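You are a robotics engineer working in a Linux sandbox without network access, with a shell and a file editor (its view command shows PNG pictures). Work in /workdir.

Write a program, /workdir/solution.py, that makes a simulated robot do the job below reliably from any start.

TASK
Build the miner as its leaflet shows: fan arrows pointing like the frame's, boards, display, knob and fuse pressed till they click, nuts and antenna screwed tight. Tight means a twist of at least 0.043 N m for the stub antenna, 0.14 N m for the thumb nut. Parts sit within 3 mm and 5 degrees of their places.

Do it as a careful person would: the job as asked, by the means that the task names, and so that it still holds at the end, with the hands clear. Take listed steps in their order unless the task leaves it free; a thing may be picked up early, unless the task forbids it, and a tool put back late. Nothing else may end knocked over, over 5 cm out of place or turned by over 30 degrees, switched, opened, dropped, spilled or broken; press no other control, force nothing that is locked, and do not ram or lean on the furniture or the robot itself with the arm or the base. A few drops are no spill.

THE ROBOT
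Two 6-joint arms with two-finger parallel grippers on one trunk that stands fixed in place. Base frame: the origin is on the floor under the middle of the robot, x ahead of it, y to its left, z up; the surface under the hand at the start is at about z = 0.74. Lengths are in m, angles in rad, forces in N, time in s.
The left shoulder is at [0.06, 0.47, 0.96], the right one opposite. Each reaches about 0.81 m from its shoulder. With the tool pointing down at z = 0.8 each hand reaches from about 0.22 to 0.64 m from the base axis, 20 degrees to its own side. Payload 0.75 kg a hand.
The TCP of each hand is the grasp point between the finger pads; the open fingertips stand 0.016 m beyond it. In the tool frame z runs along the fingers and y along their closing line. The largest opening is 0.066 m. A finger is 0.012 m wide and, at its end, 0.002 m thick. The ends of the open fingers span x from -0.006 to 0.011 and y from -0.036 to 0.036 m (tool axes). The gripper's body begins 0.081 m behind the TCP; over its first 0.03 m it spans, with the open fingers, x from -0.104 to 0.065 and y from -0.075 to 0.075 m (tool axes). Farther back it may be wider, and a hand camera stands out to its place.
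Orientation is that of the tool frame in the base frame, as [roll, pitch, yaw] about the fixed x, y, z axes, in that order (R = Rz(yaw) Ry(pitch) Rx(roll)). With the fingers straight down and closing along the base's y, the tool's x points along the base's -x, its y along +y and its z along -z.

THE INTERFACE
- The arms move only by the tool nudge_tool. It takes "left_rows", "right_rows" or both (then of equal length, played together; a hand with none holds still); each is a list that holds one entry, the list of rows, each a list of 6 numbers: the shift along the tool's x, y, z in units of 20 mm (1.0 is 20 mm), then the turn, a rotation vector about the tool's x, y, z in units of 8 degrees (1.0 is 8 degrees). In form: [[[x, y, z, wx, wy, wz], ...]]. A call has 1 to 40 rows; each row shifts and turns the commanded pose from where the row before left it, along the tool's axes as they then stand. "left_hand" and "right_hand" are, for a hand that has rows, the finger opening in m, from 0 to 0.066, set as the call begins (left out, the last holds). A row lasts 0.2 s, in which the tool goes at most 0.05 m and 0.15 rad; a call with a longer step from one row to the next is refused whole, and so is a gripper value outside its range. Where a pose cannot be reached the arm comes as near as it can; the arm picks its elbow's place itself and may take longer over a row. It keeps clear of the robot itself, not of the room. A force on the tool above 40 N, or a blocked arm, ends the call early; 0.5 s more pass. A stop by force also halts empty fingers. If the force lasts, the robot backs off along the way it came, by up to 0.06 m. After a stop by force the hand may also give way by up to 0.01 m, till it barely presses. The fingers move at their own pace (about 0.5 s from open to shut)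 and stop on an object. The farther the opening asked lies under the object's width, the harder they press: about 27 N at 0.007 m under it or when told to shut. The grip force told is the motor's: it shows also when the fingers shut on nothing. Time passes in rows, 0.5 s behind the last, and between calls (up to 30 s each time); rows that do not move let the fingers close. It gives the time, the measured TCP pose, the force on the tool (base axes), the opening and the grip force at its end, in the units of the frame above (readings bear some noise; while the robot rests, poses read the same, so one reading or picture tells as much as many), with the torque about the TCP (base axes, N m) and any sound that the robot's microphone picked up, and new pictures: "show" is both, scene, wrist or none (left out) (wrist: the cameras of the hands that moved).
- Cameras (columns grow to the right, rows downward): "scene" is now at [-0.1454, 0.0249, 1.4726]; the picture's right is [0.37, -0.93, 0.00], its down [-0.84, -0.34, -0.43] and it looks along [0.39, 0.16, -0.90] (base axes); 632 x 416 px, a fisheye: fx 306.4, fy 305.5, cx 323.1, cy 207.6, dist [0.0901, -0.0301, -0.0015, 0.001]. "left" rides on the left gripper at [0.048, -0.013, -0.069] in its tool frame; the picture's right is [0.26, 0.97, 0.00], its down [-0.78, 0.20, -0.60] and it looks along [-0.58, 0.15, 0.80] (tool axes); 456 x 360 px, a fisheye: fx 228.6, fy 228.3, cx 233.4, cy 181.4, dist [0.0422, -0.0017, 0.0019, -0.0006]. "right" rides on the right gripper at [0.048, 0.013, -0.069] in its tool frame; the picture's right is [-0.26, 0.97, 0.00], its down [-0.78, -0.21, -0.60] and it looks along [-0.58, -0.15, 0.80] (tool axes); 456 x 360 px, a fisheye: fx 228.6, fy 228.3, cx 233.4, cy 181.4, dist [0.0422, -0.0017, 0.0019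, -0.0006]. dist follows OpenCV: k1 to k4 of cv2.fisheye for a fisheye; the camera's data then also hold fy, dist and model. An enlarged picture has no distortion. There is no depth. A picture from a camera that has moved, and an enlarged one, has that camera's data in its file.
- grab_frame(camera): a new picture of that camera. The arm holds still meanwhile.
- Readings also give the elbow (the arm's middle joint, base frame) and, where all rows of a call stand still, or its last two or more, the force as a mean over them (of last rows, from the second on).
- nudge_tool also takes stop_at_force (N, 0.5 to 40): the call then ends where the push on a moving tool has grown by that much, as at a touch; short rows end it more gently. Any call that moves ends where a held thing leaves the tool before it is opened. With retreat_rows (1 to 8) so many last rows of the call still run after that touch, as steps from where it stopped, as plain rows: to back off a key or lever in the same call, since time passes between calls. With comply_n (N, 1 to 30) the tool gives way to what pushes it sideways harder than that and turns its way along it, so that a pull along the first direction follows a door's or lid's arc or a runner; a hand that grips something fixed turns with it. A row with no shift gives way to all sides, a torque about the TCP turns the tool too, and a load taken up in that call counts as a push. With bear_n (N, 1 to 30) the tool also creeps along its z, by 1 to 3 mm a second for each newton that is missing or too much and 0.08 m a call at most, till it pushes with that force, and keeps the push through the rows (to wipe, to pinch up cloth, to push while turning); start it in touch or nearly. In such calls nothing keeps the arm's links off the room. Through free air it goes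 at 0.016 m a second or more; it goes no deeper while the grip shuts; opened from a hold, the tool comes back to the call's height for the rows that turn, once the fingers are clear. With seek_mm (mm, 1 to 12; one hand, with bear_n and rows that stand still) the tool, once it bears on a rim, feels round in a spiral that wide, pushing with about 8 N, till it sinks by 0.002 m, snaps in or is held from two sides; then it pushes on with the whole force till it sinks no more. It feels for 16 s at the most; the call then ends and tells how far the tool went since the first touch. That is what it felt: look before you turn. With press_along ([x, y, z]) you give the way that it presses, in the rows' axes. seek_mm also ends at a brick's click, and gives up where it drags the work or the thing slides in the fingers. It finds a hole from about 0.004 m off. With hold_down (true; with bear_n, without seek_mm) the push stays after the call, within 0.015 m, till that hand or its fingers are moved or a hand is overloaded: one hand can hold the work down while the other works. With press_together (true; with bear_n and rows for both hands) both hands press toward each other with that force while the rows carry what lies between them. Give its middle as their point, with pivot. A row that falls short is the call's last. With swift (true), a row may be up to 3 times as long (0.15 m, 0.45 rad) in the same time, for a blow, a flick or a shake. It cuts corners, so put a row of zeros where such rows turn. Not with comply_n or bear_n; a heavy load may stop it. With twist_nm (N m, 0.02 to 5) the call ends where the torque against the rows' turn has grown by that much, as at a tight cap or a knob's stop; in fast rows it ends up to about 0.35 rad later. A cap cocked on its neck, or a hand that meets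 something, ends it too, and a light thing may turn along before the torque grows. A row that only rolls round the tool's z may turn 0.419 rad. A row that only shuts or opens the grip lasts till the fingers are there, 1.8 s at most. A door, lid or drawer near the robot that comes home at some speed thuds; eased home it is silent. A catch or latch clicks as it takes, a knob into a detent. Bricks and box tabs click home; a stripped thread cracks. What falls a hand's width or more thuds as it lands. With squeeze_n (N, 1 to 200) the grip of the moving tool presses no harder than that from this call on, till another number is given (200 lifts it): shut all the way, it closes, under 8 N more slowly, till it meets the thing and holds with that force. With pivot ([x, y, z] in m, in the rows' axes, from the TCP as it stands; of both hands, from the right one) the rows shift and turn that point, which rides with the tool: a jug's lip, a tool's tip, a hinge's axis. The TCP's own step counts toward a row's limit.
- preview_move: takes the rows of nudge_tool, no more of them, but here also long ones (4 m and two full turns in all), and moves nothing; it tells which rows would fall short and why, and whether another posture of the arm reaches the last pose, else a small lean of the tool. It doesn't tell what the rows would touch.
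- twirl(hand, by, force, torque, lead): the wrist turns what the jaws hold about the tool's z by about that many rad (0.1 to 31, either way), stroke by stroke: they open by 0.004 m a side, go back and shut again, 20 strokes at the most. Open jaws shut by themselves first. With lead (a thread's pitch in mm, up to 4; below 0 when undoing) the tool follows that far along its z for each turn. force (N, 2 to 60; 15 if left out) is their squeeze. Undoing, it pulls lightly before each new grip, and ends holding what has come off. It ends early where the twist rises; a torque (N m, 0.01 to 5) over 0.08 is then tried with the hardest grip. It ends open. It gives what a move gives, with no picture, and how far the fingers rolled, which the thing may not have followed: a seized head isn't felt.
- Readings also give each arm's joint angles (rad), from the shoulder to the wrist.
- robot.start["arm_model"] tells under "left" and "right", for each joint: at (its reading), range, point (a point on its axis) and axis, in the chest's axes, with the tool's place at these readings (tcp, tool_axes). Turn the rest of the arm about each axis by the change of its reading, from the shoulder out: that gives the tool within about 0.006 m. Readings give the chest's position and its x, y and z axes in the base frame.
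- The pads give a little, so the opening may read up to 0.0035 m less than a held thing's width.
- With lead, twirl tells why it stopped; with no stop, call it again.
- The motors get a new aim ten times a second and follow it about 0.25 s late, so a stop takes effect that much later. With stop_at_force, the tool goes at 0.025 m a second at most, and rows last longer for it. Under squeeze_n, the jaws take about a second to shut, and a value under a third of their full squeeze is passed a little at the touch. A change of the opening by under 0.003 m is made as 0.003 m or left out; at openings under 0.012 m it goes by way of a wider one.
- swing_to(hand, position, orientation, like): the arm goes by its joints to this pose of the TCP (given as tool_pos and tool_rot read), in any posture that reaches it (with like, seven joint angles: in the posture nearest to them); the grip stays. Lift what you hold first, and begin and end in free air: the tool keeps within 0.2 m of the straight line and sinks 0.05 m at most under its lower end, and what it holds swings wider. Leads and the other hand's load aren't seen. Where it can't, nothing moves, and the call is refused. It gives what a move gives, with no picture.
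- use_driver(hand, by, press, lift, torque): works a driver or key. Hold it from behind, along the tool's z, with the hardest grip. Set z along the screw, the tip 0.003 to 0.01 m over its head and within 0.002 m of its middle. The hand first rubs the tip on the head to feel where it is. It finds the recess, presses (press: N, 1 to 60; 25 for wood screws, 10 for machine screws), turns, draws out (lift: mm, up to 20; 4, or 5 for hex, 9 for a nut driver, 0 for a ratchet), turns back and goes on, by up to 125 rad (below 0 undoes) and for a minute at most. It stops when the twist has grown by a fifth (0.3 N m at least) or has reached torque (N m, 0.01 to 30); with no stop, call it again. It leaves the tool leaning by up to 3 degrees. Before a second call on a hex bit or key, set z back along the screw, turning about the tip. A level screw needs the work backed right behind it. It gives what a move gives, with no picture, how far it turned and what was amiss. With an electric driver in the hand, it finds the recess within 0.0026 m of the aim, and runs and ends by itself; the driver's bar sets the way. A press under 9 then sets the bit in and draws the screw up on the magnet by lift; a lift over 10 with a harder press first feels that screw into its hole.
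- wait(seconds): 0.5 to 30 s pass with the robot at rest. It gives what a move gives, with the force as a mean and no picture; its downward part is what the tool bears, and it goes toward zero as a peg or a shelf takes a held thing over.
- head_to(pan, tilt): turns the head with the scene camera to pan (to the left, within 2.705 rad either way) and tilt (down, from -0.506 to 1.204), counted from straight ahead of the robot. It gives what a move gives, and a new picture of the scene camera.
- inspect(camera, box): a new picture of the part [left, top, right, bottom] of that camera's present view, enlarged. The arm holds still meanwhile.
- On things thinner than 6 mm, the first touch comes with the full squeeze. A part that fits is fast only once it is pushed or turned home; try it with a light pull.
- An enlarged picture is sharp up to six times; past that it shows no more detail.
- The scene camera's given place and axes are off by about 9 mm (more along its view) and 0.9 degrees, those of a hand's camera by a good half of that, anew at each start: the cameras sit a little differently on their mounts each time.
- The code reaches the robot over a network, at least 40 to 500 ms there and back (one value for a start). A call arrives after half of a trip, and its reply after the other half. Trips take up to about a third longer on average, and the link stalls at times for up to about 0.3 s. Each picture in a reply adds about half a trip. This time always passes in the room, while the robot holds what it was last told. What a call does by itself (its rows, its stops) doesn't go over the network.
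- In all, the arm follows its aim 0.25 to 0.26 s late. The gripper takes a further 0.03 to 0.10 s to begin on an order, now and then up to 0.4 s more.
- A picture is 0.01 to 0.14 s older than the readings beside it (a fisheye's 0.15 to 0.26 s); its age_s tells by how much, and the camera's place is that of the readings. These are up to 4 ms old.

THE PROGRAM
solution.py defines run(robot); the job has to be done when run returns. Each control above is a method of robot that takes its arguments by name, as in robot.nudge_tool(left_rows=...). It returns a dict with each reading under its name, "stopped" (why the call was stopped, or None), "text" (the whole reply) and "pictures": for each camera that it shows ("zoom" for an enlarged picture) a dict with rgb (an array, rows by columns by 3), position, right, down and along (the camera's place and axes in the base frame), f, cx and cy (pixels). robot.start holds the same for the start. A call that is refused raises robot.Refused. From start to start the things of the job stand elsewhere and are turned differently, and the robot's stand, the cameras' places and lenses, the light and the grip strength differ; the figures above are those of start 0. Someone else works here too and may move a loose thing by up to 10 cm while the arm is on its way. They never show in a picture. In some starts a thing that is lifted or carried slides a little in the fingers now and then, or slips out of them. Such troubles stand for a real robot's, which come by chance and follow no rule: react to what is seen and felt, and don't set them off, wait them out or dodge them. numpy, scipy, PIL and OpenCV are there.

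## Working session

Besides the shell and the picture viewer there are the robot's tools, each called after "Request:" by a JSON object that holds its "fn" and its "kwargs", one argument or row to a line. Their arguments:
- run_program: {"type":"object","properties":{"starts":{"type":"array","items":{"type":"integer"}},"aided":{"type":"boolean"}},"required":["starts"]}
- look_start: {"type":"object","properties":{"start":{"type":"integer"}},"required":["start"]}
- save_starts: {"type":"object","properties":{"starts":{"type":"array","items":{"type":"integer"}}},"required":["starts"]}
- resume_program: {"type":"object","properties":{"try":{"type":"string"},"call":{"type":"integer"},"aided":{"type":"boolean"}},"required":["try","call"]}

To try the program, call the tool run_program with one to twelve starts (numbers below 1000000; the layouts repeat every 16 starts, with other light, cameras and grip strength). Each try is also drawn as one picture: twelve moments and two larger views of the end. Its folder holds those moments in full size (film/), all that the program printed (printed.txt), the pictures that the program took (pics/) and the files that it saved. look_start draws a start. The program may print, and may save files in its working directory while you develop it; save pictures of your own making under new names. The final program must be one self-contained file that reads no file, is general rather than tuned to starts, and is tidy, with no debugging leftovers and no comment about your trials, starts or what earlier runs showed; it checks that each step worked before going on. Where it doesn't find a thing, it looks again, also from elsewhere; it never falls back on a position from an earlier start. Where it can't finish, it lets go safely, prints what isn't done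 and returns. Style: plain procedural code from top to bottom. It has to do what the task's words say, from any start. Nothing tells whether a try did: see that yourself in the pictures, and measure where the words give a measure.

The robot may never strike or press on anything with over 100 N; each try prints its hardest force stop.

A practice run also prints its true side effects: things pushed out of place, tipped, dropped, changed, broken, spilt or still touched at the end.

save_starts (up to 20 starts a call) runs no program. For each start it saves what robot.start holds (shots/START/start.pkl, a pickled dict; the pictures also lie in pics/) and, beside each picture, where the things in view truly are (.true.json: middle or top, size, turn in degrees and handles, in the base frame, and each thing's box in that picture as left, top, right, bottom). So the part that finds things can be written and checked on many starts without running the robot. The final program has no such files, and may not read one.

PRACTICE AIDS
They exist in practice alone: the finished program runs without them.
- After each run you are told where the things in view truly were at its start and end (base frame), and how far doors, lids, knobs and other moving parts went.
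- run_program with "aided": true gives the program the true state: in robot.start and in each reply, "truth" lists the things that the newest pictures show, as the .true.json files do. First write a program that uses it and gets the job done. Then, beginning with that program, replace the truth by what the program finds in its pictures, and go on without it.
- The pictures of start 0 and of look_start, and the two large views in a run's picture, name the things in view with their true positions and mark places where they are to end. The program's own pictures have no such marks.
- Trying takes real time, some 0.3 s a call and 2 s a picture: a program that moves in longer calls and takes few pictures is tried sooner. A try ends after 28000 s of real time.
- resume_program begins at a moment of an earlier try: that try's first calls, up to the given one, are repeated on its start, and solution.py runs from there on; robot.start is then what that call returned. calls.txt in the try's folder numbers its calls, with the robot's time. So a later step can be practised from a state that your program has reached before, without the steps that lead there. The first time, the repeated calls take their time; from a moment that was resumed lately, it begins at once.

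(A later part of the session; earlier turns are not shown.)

View /tmp/w.jpg

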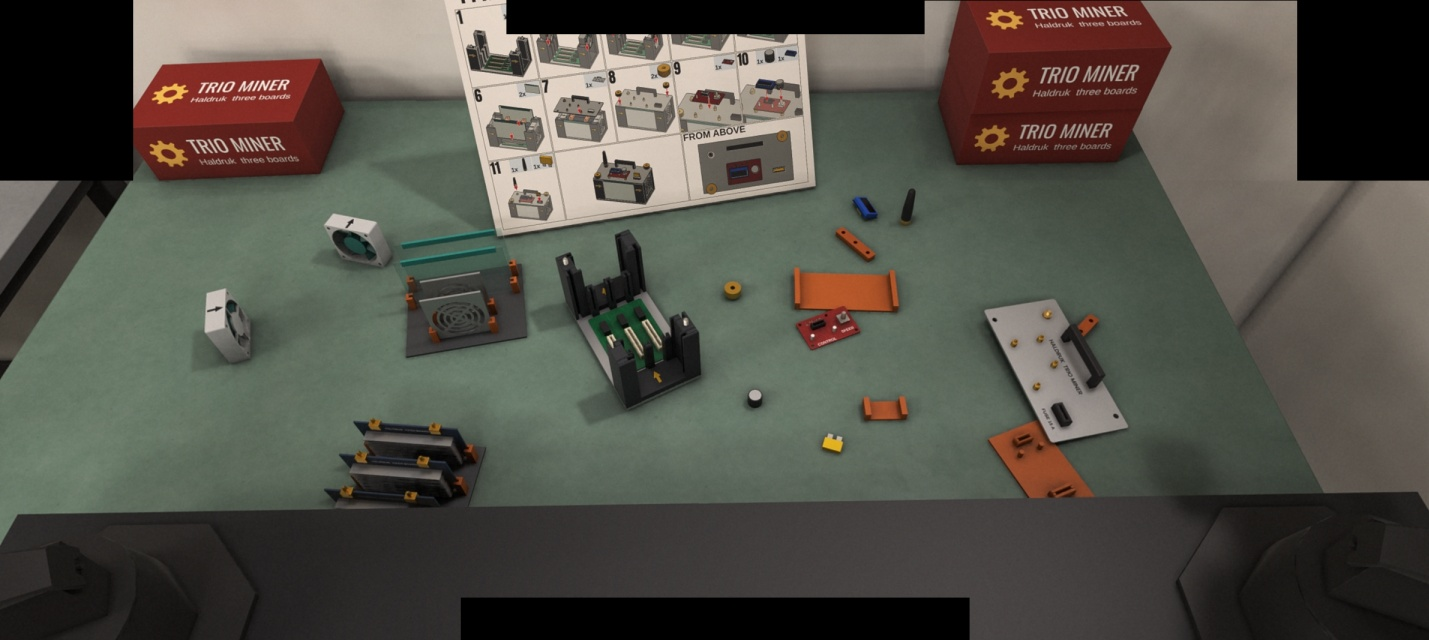

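Request:
{"fn": "run_program", "kwargs": {
  "starts": [20,21,22,23,24,25,26,27,28,29,30,31]
}}

```text
start 20: the program ran to its end; ended at 8 s after 11 calls; force stops 0; side effects: none; picture: runs/063_start20/film.png
truly, at the start (base frame, m): miner frame middle [0.545, 0.097, 0.786], turned -88.0 degrees; case fan middle [0.404, 0.469, 0.77], turned -7.0 degrees; case fan middle [0.563, 0.462, 0.77], turned -144.0 degrees; fan guard middle [0.504, 0.294, 0.78], turned -101.0 degrees; fan guard middle [0.532, 0.289, 0.78], turned -101.0 degrees; copper bus bar middle [0.447, 0.128, 0.744], turned 145.0 degrees; copper bus bar middle [0.37, -0.043, 0.744], turned 14.0 degrees; side panel middle [0.559, 0.283, 0.784], turned -101.0 degrees; side panel middle [0.587, 0.278, 0.784], turned -101.0 degrees; top deck middle [0.536, -0.123, 0.766], turned 44.0 degrees; hash board middle [0.296, 0.268, 0.78], turned -112.0 degrees; hash board middle [0.329, 0.254, 0.78], turned -112.0 degrees; hash board middle [0.363, 0.241, 0.78], turned -112.0 degrees; thumb nut middle [0.627, -0.337, 0.746], turned 89.0 degrees; thumb nut middle [0.309, 0.109, 0.746], turned 22.0 degrees; control board middle [0.458, -0.272, 0.751], turned 72.0 degrees
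truly, at the end (base frame, m): miner frame middle [0.545, 0.097, 0.786], turned -88.0 degrees; case fan middle [0.404, 0.469, 0.77], turned -7.0 degrees; case fan middle [0.563, 0.462, 0.77], turned -144.0 degrees; fan guard middle [0.504, 0.294, 0.78], turned -101.0 degrees; fan guard middle [0.532, 0.289, 0.78], turned -101.0 degrees; copper bus bar middle [0.447, 0.128, 0.744], turned 145.0 degrees; copper bus bar middle [0.37, -0.043, 0.744], turned 14.0 degrees; side panel middle [0.559, 0.283, 0.784], turned -101.0 degrees; side panel middle [0.587, 0.278, 0.784], turned -101.0 degrees; top deck middle [0.536, -0.123, 0.766], turned 44.0 degrees; hash board middle [0.296, 0.268, 0.78], turned -112.0 degrees; hash board middle [0.329, 0.254, 0.78], turned -112.0 degrees; hash board middle [0.363, 0.241, 0.78], turned -112.0 degrees; thumb nut middle [0.627, -0.337, 0.746], turned 89.0 degrees; thumb nut middle [0.309, 0.109, 0.746], turned 22.0 degrees; control board middle [0.458, -0.272, 0.751], turned 72.0 degrees

start 21: the program ran to its end; ended at 8 s after 11 calls; force stops 0; side effects: none; picture: runs/063_start21/film.png
truly, at the start (base frame, m): miner frame middle [0.491, -0.066, 0.786], turned -83.0 degrees; case fan middle [0.326, 0.345, 0.77], turned 48.0 degrees; case fan middle [0.672, 0.205, 0.77], turned 98.0 degrees; fan guard middle [0.486, 0.195, 0.78], turned -92.0 degrees; fan guard middle [0.514, 0.194, 0.78], turned -92.0 degrees; copper bus bar middle [0.727, -0.369, 0.744], turned -134.0 degrees; copper bus bar middle [0.612, -0.078, 0.744], turned 17.0 degrees; side panel middle [0.542, 0.193, 0.784], turned -92.0 degrees; side panel middle [0.57, 0.192, 0.784], turned -92.0 degrees; top deck middle [0.486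, -0.228, 0.763], turned 7.0 degrees; hash board middle [0.312, 0.201, 0.78], turned -120.0 degrees; hash board middle [0.343, 0.183, 0.78], turned -120.0 degrees; hash board middle [0.374, 0.165, 0.78], turned -120.0 degrees; thumb nut middle [0.601, 0.014, 0.746], turned -155.0 degrees; thumb nut middle [0.649, -0.38, 0.746], turned 143.0 degrees; control board middle [0.255, -0.426, 0.758], turned 151.0 degrees
truly, at the end (base frame, m): miner frame middle [0.491, -0.066, 0.786], turned -83.0 degrees; case fan middle [0.326, 0.345, 0.77], turned 48.0 degrees; case fan middle [0.672, 0.205, 0.77], turned 98.0 degrees; fan guard middle [0.486, 0.195, 0.78], turned -92.0 degrees; fan guard middle [0.514, 0.194, 0.78], turned -92.0 degrees; copper bus bar middle [0.727, -0.369, 0.744], turned -134.0 degrees; copper bus bar middle [0.612, -0.078, 0.744], turned 17.0 degrees; side panel middle [0.542, 0.193, 0.784], turned -92.0 degrees; side panel middle [0.57, 0.192, 0.784], turned -92.0 degrees; top deck middle [0.486, -0.228, 0.763], turned 7.0 degrees; hash board middle [0.312, 0.201, 0.78], turned -120.0 degrees; hash board middle [0.343, 0.183, 0.78], turned -120.0 degrees; hash board middle [0.374, 0.165, 0.78], turned -120.0 degrees; thumb nut middle [0.601, 0.014, 0.746], turned -155.0 degrees; thumb nut middle [0.649, -0.38, 0.746], turned 143.0 degrees; control board middle [0.255, -0.426, 0.758], turned 151.0 degrees

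start 22: the program ran to its end; ended at 7 s after 11 calls; force stops 0; side effects: none; picture: runs/063_start22/film.png
truly, at the start (base frame, m): miner frame middle [0.421, 0.12, 0.786], turned 52.0 degrees; case fan middle [0.361, 0.546, 0.77], turned -33.0 degrees; case fan middle [0.28, 0.375, 0.77], turned 102.0 degrees; fan guard middle [0.418, 0.367, 0.78], turned -88.0 degrees; fan guard middle [0.446, 0.368, 0.78], turned -88.0 degrees; copper bus bar middle [0.282, 0.074, 0.744], turned -117.0 degrees; copper bus bar middle [0.535, -0.236, 0.744], turned -162.0 degrees; side panel middle [0.473, 0.369, 0.784], turned -88.0 degrees; side panel middle [0.501, 0.37, 0.784], turned -88.0 degrees; top deck middle [0.391, -0.12, 0.766], turned 87.0 degrees; hash board middle [0.212, 0.229, 0.78], turned -96.0 degrees; hash board middle [0.247, 0.226, 0.78], turned -96.0 degrees; hash board middle [0.283, 0.222, 0.78], turned -96.0 degrees; thumb nut middle [0.384, -0.338, 0.746], turned -147.0 degrees; thumb nut middle [0.497, -0.343, 0.746], turned 92.0 degrees; control board middle [0.553, -0.304, 0.748], turned 71.0 degrees
truly, at the end (base frame, m): miner frame middle [0.421, 0.12, 0.786], turned 52.0 degrees; case fan middle [0.361, 0.546, 0.77], turned -33.0 degrees; case fan middle [0.28, 0.375, 0.77], turned 102.0 degrees; fan guard middle [0.418, 0.367, 0.78], turned -88.0 degrees; fan guard middle [0.446, 0.368, 0.78], turned -88.0 degrees; copper bus bar middle [0.282, 0.074, 0.744], turned -117.0 degrees; copper bus bar middle [0.535, -0.236, 0.744], turned -162.0 degrees; side panel middle [0.473, 0.369, 0.784], turned -88.0 degrees; side panel middle [0.501, 0.37, 0.784], turned -88.0 degrees; top deck middle [0.391, -0.12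, 0.766], turned 87.0 degrees; hash board middle [0.212, 0.229, 0.78], turned -96.0 degrees; hash board middle [0.247, 0.226, 0.78], turned -96.0 degrees; hash board middle [0.283, 0.222, 0.78], turned -96.0 degrees; thumb nut middle [0.384, -0.338, 0.746], turned -147.0 degrees; thumb nut middle [0.497, -0.343, 0.746], turned 92.0 degrees; control board middle [0.553, -0.304, 0.748], turned 71.0 degrees

start 23: the program ran to its end; ended at 9 s after 11 calls; force stops 0; side effects: none; picture: runs/063_start23/film.png
truly, at the start (base frame, m): miner frame middle [0.509, 0.061, 0.786], turned -78.0 degrees; case fan middle [0.316, 0.42, 0.77], turned -42.0 degrees; case fan middle [0.406, 0.507, 0.77], turned 30.0 degrees; fan guard middle [0.446, 0.312, 0.78], turned -104.0 degrees; fan guard middle [0.473, 0.305, 0.78], turned -104.0 degrees; copper bus bar middle [0.414, 0.018, 0.744], turned 1.0 degrees; copper bus bar middle [0.403, -0.427, 0.744], turned -75.0 degrees; side panel middle [0.5, 0.298, 0.784], turned -104.0 degrees; side panel middle [0.527, 0.291, 0.784], turned -104.0 degrees; top deck middle [0.483, -0.195, 0.766], turned -98.0 degrees; hash board middle [0.253, 0.207, 0.78], turned -87.0 degrees; hash board middle [0.289, 0.209, 0.78], turned -87.0 degrees; hash board middle [0.325, 0.211, 0.78], turned -87.0 degrees; thumb nut middle [0.353, 0.115, 0.746], turned 177.0 degrees; control board middle [0.368, 0.043, 0.748], turned 101.0 degrees; display module middle [0.562, -0.336, 0.744], turned 92.0 degrees
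truly, at the end (base frame, m): miner frame middle [0.509, 0.061, 0.786], turned -78.0 degrees; case fan middle [0.316, 0.42, 0.77], turned -42.0 degrees; case fan middle [0.406, 0.507, 0.77], turned 30.0 degrees; fan guard middle [0.446, 0.312, 0.78], turned -104.0 degrees; fan guard middle [0.473, 0.305, 0.78], turned -104.0 degrees; copper bus bar middle [0.414, 0.018, 0.744], turned 1.0 degrees; copper bus bar middle [0.403, -0.427, 0.744], turned -75.0 degrees; side panel middle [0.5, 0.298, 0.784], turned -104.0 degrees; side panel middle [0.527, 0.291, 0.784], turned -104.0 degrees; top deck middle [0.483, -0.195, 0.766], turned -98.0 degrees; hash board middle [0.253, 0.207, 0.78], turned -87.0 degrees; hash board middle [0.289, 0.209, 0.78], turned -87.0 degrees; hash board middle [0.325, 0.211, 0.78], turned -87.0 degrees; thumb nut middle [0.532, -0.389, 0.746], turned -6.0 degrees; thumb nut middle [0.353, 0.115, 0.746], turned 177.0 degrees; control board middle [0.368, 0.043, 0.748], turned 101.0 degrees

start 24: the program ran to its end; ended at 9 s after 11 calls; force stops 0; side effects: none; picture: runs/063_start24/film.png
truly, at the start (base frame, m): miner frame middle [0.415, 0.0, 0.786], turned -90.0 degrees; case fan middle [0.374, 0.339, 0.77], turned -18.0 degrees; case fan middle [0.672, 0.359, 0.77], turned -86.0 degrees; fan guard middle [0.462, 0.257, 0.78], turned -81.0 degrees; fan guard middle [0.489, 0.261, 0.78], turned -81.0 degrees; copper bus bar middle [0.314, -0.068, 0.744], turned 87.0 degrees; copper bus bar middle [0.372, -0.22, 0.744], turned -52.0 degrees; side panel middle [0.517, 0.266, 0.784], turned -81.0 degrees; side panel middle [0.545, 0.27, 0.784], turned -81.0 degrees; top deck middle [0.694, -0.261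, 0.761], turned 29.0 degrees; hash board middle [0.259, 0.162, 0.78], turned -89.0 degrees; hash board middle [0.295, 0.162, 0.78], turned -89.0 degrees; hash board middle [0.331, 0.163, 0.78], turned -89.0 degrees; thumb nut middle [0.499, 0.094, 0.746], turned 157.0 degrees; control board middle [0.511, -0.023, 0.748], turned -13.0 degrees; speed knob middle [0.47, -0.346, 0.747], turned -30.0 degrees
truly, at the end (base frame, m): miner frame middle [0.415, 0.0, 0.786], turned -90.0 degrees; case fan middle [0.374, 0.339, 0.77], turned -18.0 degrees; case fan middle [0.672, 0.359, 0.77], turned -86.0 degrees; fan guard middle [0.462, 0.257, 0.78], turned -81.0 degrees; fan guard middle [0.489, 0.261, 0.78], turned -81.0 degrees; copper bus bar middle [0.314, -0.068, 0.744], turned 87.0 degrees; copper bus bar middle [0.372, -0.22, 0.744], turned -52.0 degrees; side panel middle [0.517, 0.266, 0.784], turned -81.0 degrees; side panel middle [0.545, 0.27, 0.784], turned -81.0 degrees; top deck middle [0.694, -0.261, 0.761], turned 29.0 degrees; hash board middle [0.259, 0.162, 0.78], turned -89.0 degrees; hash board middle [0.295, 0.162, 0.78], turned -89.0 degrees; hash board middle [0.331, 0.163, 0.78], turned -89.0 degrees; thumb nut middle [0.499, 0.094, 0.746], turned 157.0 degrees; thumb nut middle [0.53, -0.327, 0.746], turned -166.0 degrees; control board middle [0.511, -0.023, 0.748], turned -13.0 degrees

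start 25: the program ran to its end; ended at 7 s after 11 calls; force stops 0; side effects: none; picture: runs/063_start25/film.png
truly, at the start (base frame, m): miner frame middle [0.426, 0.095, 0.786], turned 21.0 degrees; case fan middle [0.573, 0.47, 0.77], turned 173.0 degrees; case fan middle [0.443, 0.467, 0.77], turned 115.0 degrees; fan guard middle [0.415, 0.343, 0.78], turned -99.0 degrees; fan guard middle [0.443, 0.339, 0.78], turned -99.0 degrees; copper bus bar middle [0.377, -0.199, 0.744], turned -160.0 degrees; side panel middle [0.47, 0.335, 0.784], turned -99.0 degrees; side panel middle [0.498, 0.331, 0.784], turned -99.0 degrees; top deck middle [0.409, -0.065, 0.764], turned 17.0 degrees; hash board middle [0.253, 0.303, 0.78], turned -58.0 degrees; hash board middle [0.283, 0.322, 0.78], turned -58.0 degrees; hash board middle [0.314, 0.342, 0.78], turned -58.0 degrees; thumb nut middle [0.409, -0.388, 0.746], turned -98.0 degrees; thumb nut middle [0.662, -0.222, 0.746], turned -156.0 degrees; control board middle [0.609, -0.245, 0.748], turned 29.0 degrees; display module middle [0.533, -0.409, 0.744], turned -78.0 degrees
truly, at the end (base frame, m): miner frame middle [0.426, 0.095, 0.786], turned 21.0 degrees; case fan middle [0.573, 0.47, 0.77], turned 173.0 degrees; case fan middle [0.443, 0.467, 0.77], turned 115.0 degrees; fan guard middle [0.415, 0.343, 0.78], turned -99.0 degrees; fan guard middle [0.443, 0.339, 0.78], turned -99.0 degrees; copper bus bar middle [0.377, -0.199, 0.744], turned -160.0 degrees; side panel middle [0.47, 0.335, 0.784], turned -99.0 degrees; side panel middle [0.498, 0.331, 0.784], turned -99.0 degrees; top deck middle [0.409, -0.065, 0.764], turned 17.0 degrees; hash board middle [0.253, 0.303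, 0.78], turned -58.0 degrees; hash board middle [0.283, 0.322, 0.78], turned -58.0 degrees; hash board middle [0.314, 0.342, 0.78], turned -58.0 degrees; thumb nut middle [0.409, -0.388, 0.746], turned -98.0 degrees; control board middle [0.609, -0.245, 0.748], turned 29.0 degrees; display module middle [0.533, -0.409, 0.744], turned -78.0 degrees; speed knob middle [0.423, -0.271, 0.747], turned -22.0 degrees

start 26: the program ran to its end; ended at 7 s after 11 calls; force stops 0; side effects: none; picture: runs/063_start26/film.png
truly, at the start (base frame, m): miner frame middle [0.418, 0.038, 0.786], turned -157.0 degrees; case fan middle [0.413, 0.396, 0.77], turned 73.0 degrees; case fan middle [0.517, 0.47, 0.77], turned -53.0 degrees; fan guard middle [0.444, 0.266, 0.78], turned -95.0 degrees; fan guard middle [0.472, 0.264, 0.78], turned -95.0 degrees; copper bus bar middle [0.532, -0.063, 0.744], turned 97.0 degrees; copper bus bar middle [0.265, -0.38, 0.744], turned 164.0 degrees; side panel middle [0.5, 0.261, 0.784], turned -95.0 degrees; side panel middle [0.528, 0.259, 0.784], turned -95.0 degrees; top deck middle [0.425, -0.276, 0.761], turned -100.0 degrees; hash board middle [0.293, 0.265, 0.78], turned -97.0 degrees; hash board middle [0.329, 0.26, 0.78], turned -97.0 degrees; hash board middle [0.365, 0.256, 0.78], turned -97.0 degrees; thumb nut middle [0.547, 0.113, 0.746], turned 85.0 degrees; thumb nut middle [0.418, -0.101, 0.746], turned 98.0 degrees; control board middle [0.3, -0.476, 0.748], turned 93.0 degrees
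truly, at the end (base frame, m): miner frame middle [0.418, 0.038, 0.786], turned -157.0 degrees; case fan middle [0.413, 0.396, 0.77], turned 73.0 degrees; case fan middle [0.517, 0.47, 0.77], turned -53.0 degrees; fan guard middle [0.444, 0.266, 0.78], turned -95.0 degrees; fan guard middle [0.472, 0.264, 0.78], turned -95.0 degrees; copper bus bar middle [0.532, -0.063, 0.744], turned 97.0 degrees; copper bus bar middle [0.265, -0.38, 0.744], turned 164.0 degrees; side panel middle [0.5, 0.261, 0.784], turned -95.0 degrees; side panel middle [0.528, 0.259, 0.784], turned -95.0 degrees; top deck middle [0.425, -0.276, 0.761], turned -100.0 degrees; hash board middle [0.293, 0.265, 0.78], turned -97.0 degrees; hash board middle [0.329, 0.26, 0.78], turned -97.0 degrees; hash board middle [0.365, 0.256, 0.78], turned -97.0 degrees; thumb nut middle [0.547, 0.113, 0.746], turned 85.0 degrees; thumb nut middle [0.418, -0.101, 0.746], turned 98.0 degrees; control board middle [0.3, -0.476, 0.748], turned 93.0 degrees

start 27: the program ran to its end; ended at 13 s after 11 calls; force stops 0; side effects: none; picture: runs/063_start27/film.png
truly, at the start (base frame, m): miner frame middle [0.415, -0.05, 0.786], turned -90.0 degrees; case fan middle [0.381, 0.318, 0.77], turned 86.0 degrees; case fan middle [0.668, 0.258, 0.77], turned 77.0 degrees; fan guard middle [0.453, 0.163, 0.78], turned -114.0 degrees; fan guard middle [0.478, 0.152, 0.78], turned -114.0 degrees; copper bus bar middle [0.41, -0.292, 0.744], turned 93.0 degrees; copper bus bar middle [0.276, -0.155, 0.744], turned 26.0 degrees; side panel middle [0.504, 0.14, 0.784], turned -114.0 degrees; side panel middle [0.529, 0.129, 0.784], turned -114.0 degrees; top deck middle [0.525, -0.048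, 0.754], turned -90.0 degrees; hash board middle [0.233, 0.142, 0.78], turned -77.0 degrees; hash board middle [0.268, 0.15, 0.78], turned -77.0 degrees; hash board middle [0.303, 0.158, 0.78], turned -77.0 degrees; thumb nut middle [0.553, -0.165, 0.746], turned -52.0 degrees; thumb nut middle [0.296, -0.077, 0.746], turned 12.0 degrees; control board middle [0.516, -0.34, 0.758], turned -144.0 degrees
truly, at the end (base frame, m): miner frame middle [0.415, -0.05, 0.786], turned -90.0 degrees; case fan middle [0.381, 0.318, 0.77], turned 86.0 degrees; case fan middle [0.668, 0.258, 0.77], turned 77.0 degrees; fan guard middle [0.453, 0.163, 0.78], turned -114.0 degrees; fan guard middle [0.478, 0.152, 0.78], turned -114.0 degrees; copper bus bar middle [0.41, -0.292, 0.744], turned 93.0 degrees; copper bus bar middle [0.276, -0.155, 0.744], turned 26.0 degrees; side panel middle [0.504, 0.14, 0.784], turned -114.0 degrees; side panel middle [0.529, 0.129, 0.784], turned -114.0 degrees; top deck middle [0.525, -0.048, 0.754], turned -90.0 degrees; hash board middle [0.233, 0.142, 0.78], turned -77.0 degrees; hash board middle [0.268, 0.15, 0.78], turned -77.0 degrees; hash board middle [0.303, 0.158, 0.78], turned -77.0 degrees; thumb nut middle [0.296, -0.077, 0.746], turned 12.0 degrees; control board middle [0.516, -0.34, 0.758], turned -144.0 degrees; display module middle [0.419, -0.24, 0.744], turned 100.0 degrees

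start 28: the program ran to its end; ended at 10 s after 11 calls; force stops 0; side effects: none; picture: runs/063_start28/film.png
truly, at the start (base frame, m): miner frame middle [0.533, 0.154, 0.786], turned 178.0 degrees; case fan middle [0.367, 0.487, 0.77], turned 79.0 degrees; case fan middle [0.473, 0.401, 0.77], turned -98.0 degrees; fan guard middle [0.487, 0.285, 0.78], turned -90.0 degrees; fan guard middle [0.515, 0.285, 0.78], turned -90.0 degrees; copper bus bar middle [0.55, 0.016, 0.744], turned -123.0 degrees; copper bus bar middle [0.452, -0.25, 0.744], turned 61.0 degrees; side panel middle [0.543, 0.285, 0.784], turned -90.0 degrees; side panel middle [0.571, 0.285, 0.784], turned -90.0 degrees; top deck middle [0.477, -0.048, 0.758], turned -151.0 degrees; hash board middle [0.265, 0.138, 0.78], turned -102.0 degrees; hash board middle [0.3, 0.131, 0.78], turned -102.0 degrees; hash board middle [0.335, 0.123, 0.78], turned -102.0 degrees; thumb nut middle [0.421, 0.087, 0.746], turned -90.0 degrees; thumb nut middle [0.449, -0.351, 0.746], turned -104.0 degrees; control board middle [0.561, -0.173, 0.751], turned -175.0 degrees
truly, at the end (base frame, m): miner frame middle [0.533, 0.154, 0.786], turned 178.0 degrees; case fan middle [0.367, 0.487, 0.77], turned 79.0 degrees; case fan middle [0.473, 0.401, 0.77], turned -98.0 degrees; fan guard middle [0.487, 0.285, 0.78], turned -90.0 degrees; fan guard middle [0.515, 0.285, 0.78], turned -90.0 degrees; copper bus bar middle [0.452, -0.25, 0.744], turned 61.0 degrees; side panel middle [0.543, 0.285, 0.784], turned -90.0 degrees; side panel middle [0.571, 0.285, 0.784], turned -90.0 degrees; top deck middle [0.477, -0.048, 0.758], turned -151.0 degrees; hash board middle [0.265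, 0.138, 0.78], turned -102.0 degrees; hash board middle [0.3, 0.131, 0.78], turned -102.0 degrees; hash board middle [0.335, 0.123, 0.78], turned -102.0 degrees; thumb nut middle [0.421, 0.087, 0.746], turned -90.0 degrees; thumb nut middle [0.449, -0.351, 0.746], turned -104.0 degrees; control board middle [0.561, -0.173, 0.751], turned -175.0 degrees; display module middle [0.575, -0.346, 0.744], turned -55.0 degrees

start 29: the program ran to its end; ended at 7 s after 11 calls; force stops 0; side effects: none; picture: runs/063_start29/film.png
truly, at the start (base frame, m): miner frame middle [0.434, -0.042, 0.786], turned 58.0 degrees; case fan middle [0.401, 0.441, 0.77], turned 115.0 degrees; case fan middle [0.502, 0.396, 0.77], turned -36.0 degrees; fan guard middle [0.454, 0.252, 0.78], turned -111.0 degrees; fan guard middle [0.48, 0.242, 0.78], turned -111.0 degrees; copper bus bar middle [0.352, -0.236, 0.744], turned 157.0 degrees; copper bus bar middle [0.452, -0.298, 0.744], turned 16.0 degrees; side panel middle [0.506, 0.232, 0.784], turned -111.0 degrees; side panel middle [0.532, 0.222, 0.784], turned -111.0 degrees; top deck middle [0.472, -0.53, 0.754], turned -6.0 degrees; hash board middle [0.278, 0.167, 0.78], turned -117.0 degrees; hash board middle [0.31, 0.151, 0.78], turned -117.0 degrees; hash board middle [0.342, 0.135, 0.78], turned -117.0 degrees; thumb nut middle [0.607, 0.029, 0.746], turned 90.0 degrees; thumb nut middle [0.511, -0.395, 0.746], turned -81.0 degrees; control board middle [0.271, -0.283, 0.751], turned 159.0 degrees
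truly, at the end (base frame, m): miner frame middle [0.434, -0.042, 0.786], turned 58.0 degrees; case fan middle [0.401, 0.441, 0.77], turned 115.0 degrees; case fan middle [0.502, 0.396, 0.77], turned -36.0 degrees; fan guard middle [0.454, 0.252, 0.78], turned -111.0 degrees; fan guard middle [0.48, 0.242, 0.78], turned -111.0 degrees; copper bus bar middle [0.352, -0.236, 0.744], turned 157.0 degrees; copper bus bar middle [0.452, -0.298, 0.744], turned 16.0 degrees; side panel middle [0.506, 0.232, 0.784], turned -111.0 degrees; side panel middle [0.532, 0.222, 0.784], turned -111.0 degrees; top deck middle [0.472, -0.53, 0.754], turned -6.0 degrees; hash board middle [0.278, 0.167, 0.78], turned -117.0 degrees; hash board middle [0.31, 0.151, 0.78], turned -117.0 degrees; hash board middle [0.342, 0.135, 0.78], turned -117.0 degrees; thumb nut middle [0.511, -0.395, 0.746], turned -81.0 degrees; control board middle [0.271, -0.283, 0.751], turned 159.0 degrees; display module middle [0.611, -0.333, 0.744], turned -128.0 degrees

start 30: the program ran to its end; ended at 12 s after 11 calls; force stops 0; side effects: none; picture: runs/063_start30/film.png
truly, at the start (base frame, m): miner frame middle [0.415, -0.1, 0.786], turned -90.0 degrees; case fan middle [0.396, 0.284, 0.77], turned 166.0 degrees; case fan middle [0.53, 0.304, 0.77], turned -47.0 degrees; fan guard middle [0.455, 0.129, 0.78], turned -82.0 degrees; fan guard middle [0.483, 0.133, 0.78], turned -82.0 degrees; copper bus bar middle [0.284, -0.057, 0.744], turned 91.0 degrees; copper bus bar middle [0.537, -0.106, 0.744], turned -17.0 degrees; side panel middle [0.511, 0.136, 0.784], turned -82.0 degrees; side panel middle [0.539, 0.14, 0.784], turned -82.0 degrees; top deck middle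 [0.424, -0.573, 0.754], turned -5.0 degrees; hash board middle [0.258, 0.107, 0.78], turned -61.0 degrees; hash board middle [0.29, 0.125, 0.78], turned -61.0 degrees; hash board middle [0.321, 0.142, 0.78], turned -61.0 degrees; thumb nut middle [0.349, -0.244, 0.746], turned -41.0 degrees; thumb nut middle [0.418, -0.374, 0.746], turned 48.0 degrees; control board middle [0.594, -0.377, 0.748], turned 123.0 degrees
truly, at the end (base frame, m): miner frame middle [0.415, -0.1, 0.786], turned -90.0 degrees; case fan middle [0.396, 0.284, 0.77], turned 166.0 degrees; case fan middle [0.53, 0.304, 0.77], turned -47.0 degrees; fan guard middle [0.455, 0.129, 0.78], turned -82.0 degrees; fan guard middle [0.483, 0.133, 0.78], turned -82.0 degrees; copper bus bar middle [0.284, -0.057, 0.744], turned 91.0 degrees; copper bus bar middle [0.537, -0.106, 0.744], turned -17.0 degrees; side panel middle [0.511, 0.136, 0.784], turned -82.0 degrees; side panel middle [0.539, 0.14, 0.784], turned -82.0 degrees; top deck middle [0.424, -0.573, 0.754], turned -5.0 degrees; hash board middle [0.258, 0.107, 0.78], turned -61.0 degrees; hash board middle [0.29, 0.125, 0.78], turned -61.0 degrees; hash board middle [0.321, 0.142, 0.78], turned -61.0 degrees; thumb nut middle [0.349, -0.244, 0.746], turned -41.0 degrees; thumb nut middle [0.418, -0.374, 0.746], turned 48.0 degrees; control board middle [0.594, -0.377, 0.748], turned 123.0 degrees

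start 31: the program ran to its end; ended at 14 s after 11 calls; force stops 0; side effects: none; picture: runs/063_start31/film.png
truly, at the start (base frame, m): miner frame middle [0.332, -0.088, 0.786], turned -114.0 degrees; case fan middle [0.513, 0.281, 0.77], turned -132.0 degrees; case fan middle [0.301, 0.298, 0.77], turned -121.0 degrees; fan guard middle [0.45, 0.119, 0.78], turned -71.0 degrees; fan guard middle [0.476, 0.128, 0.78], turned -71.0 degrees; copper bus bar middle [0.615, -0.4, 0.744], turned -139.0 degrees; copper bus bar middle [0.447, -0.451, 0.744], turned 161.0 degrees; side panel middle [0.502, 0.137, 0.784], turned -71.0 degrees; side panel middle [0.529, 0.146, 0.784], turned -71.0 degrees; top deck middle [0.489, -0.261, 0.766], turned -88.0 degrees; hash board middle [0.288, 0.133, 0.78], turned -66.0 degrees; hash board middle [0.321, 0.148, 0.78], turned -66.0 degrees; hash board middle [0.354, 0.162, 0.78], turned -66.0 degrees; thumb nut middle [0.476, -0.119, 0.746], turned 174.0 degrees; thumb nut middle [0.413, -0.56, 0.746], turned 54.0 degrees; control board middle [0.473, -0.563, 0.748], turned 81.0 degrees
truly, at the end (base frame, m): miner frame middle [0.332, -0.088, 0.786], turned -114.0 degrees; case fan middle [0.513, 0.281, 0.77], turned -132.0 degrees; case fan middle [0.301, 0.298, 0.77], turned -121.0 degrees; fan guard middle [0.45, 0.119, 0.78], turned -71.0 degrees; fan guard middle [0.476, 0.128, 0.78], turned -71.0 degrees; copper bus bar middle [0.615, -0.4, 0.744], turned -139.0 degrees; copper bus bar middle [0.447, -0.451, 0.744], turned 161.0 degrees; side panel middle [0.502, 0.137, 0.784], turned -71.0 degrees; side panel middle [0.529, 0.146, 0.784], turned -71.0 degrees; top deck middle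 [0.489, -0.261, 0.766], turned -88.0 degrees; hash board middle [0.288, 0.133, 0.78], turned -66.0 degrees; hash board middle [0.321, 0.148, 0.78], turned -66.0 degrees; hash board middle [0.354, 0.162, 0.78], turned -66.0 degrees; thumb nut middle [0.476, -0.119, 0.746], turned 174.0 degrees; thumb nut middle [0.413, -0.56, 0.746], turned 54.0 degrees; control board middle [0.473, -0.563, 0.748], turned 81.0 degrees
```

```bash
cd /workdir; ls -la --time-style=full-iso runs/063*/s*pan.pkl | awk '{print $7}' | cut -c1-8 | tr '\n' ' '
```

```text
22:46:04 22:45:44 22:45:43 22:45:42 22:46:20 22:46:22 22:45:43 22:46:05 22:46:18 22:46:23 22:46:07 22:46:04 
```

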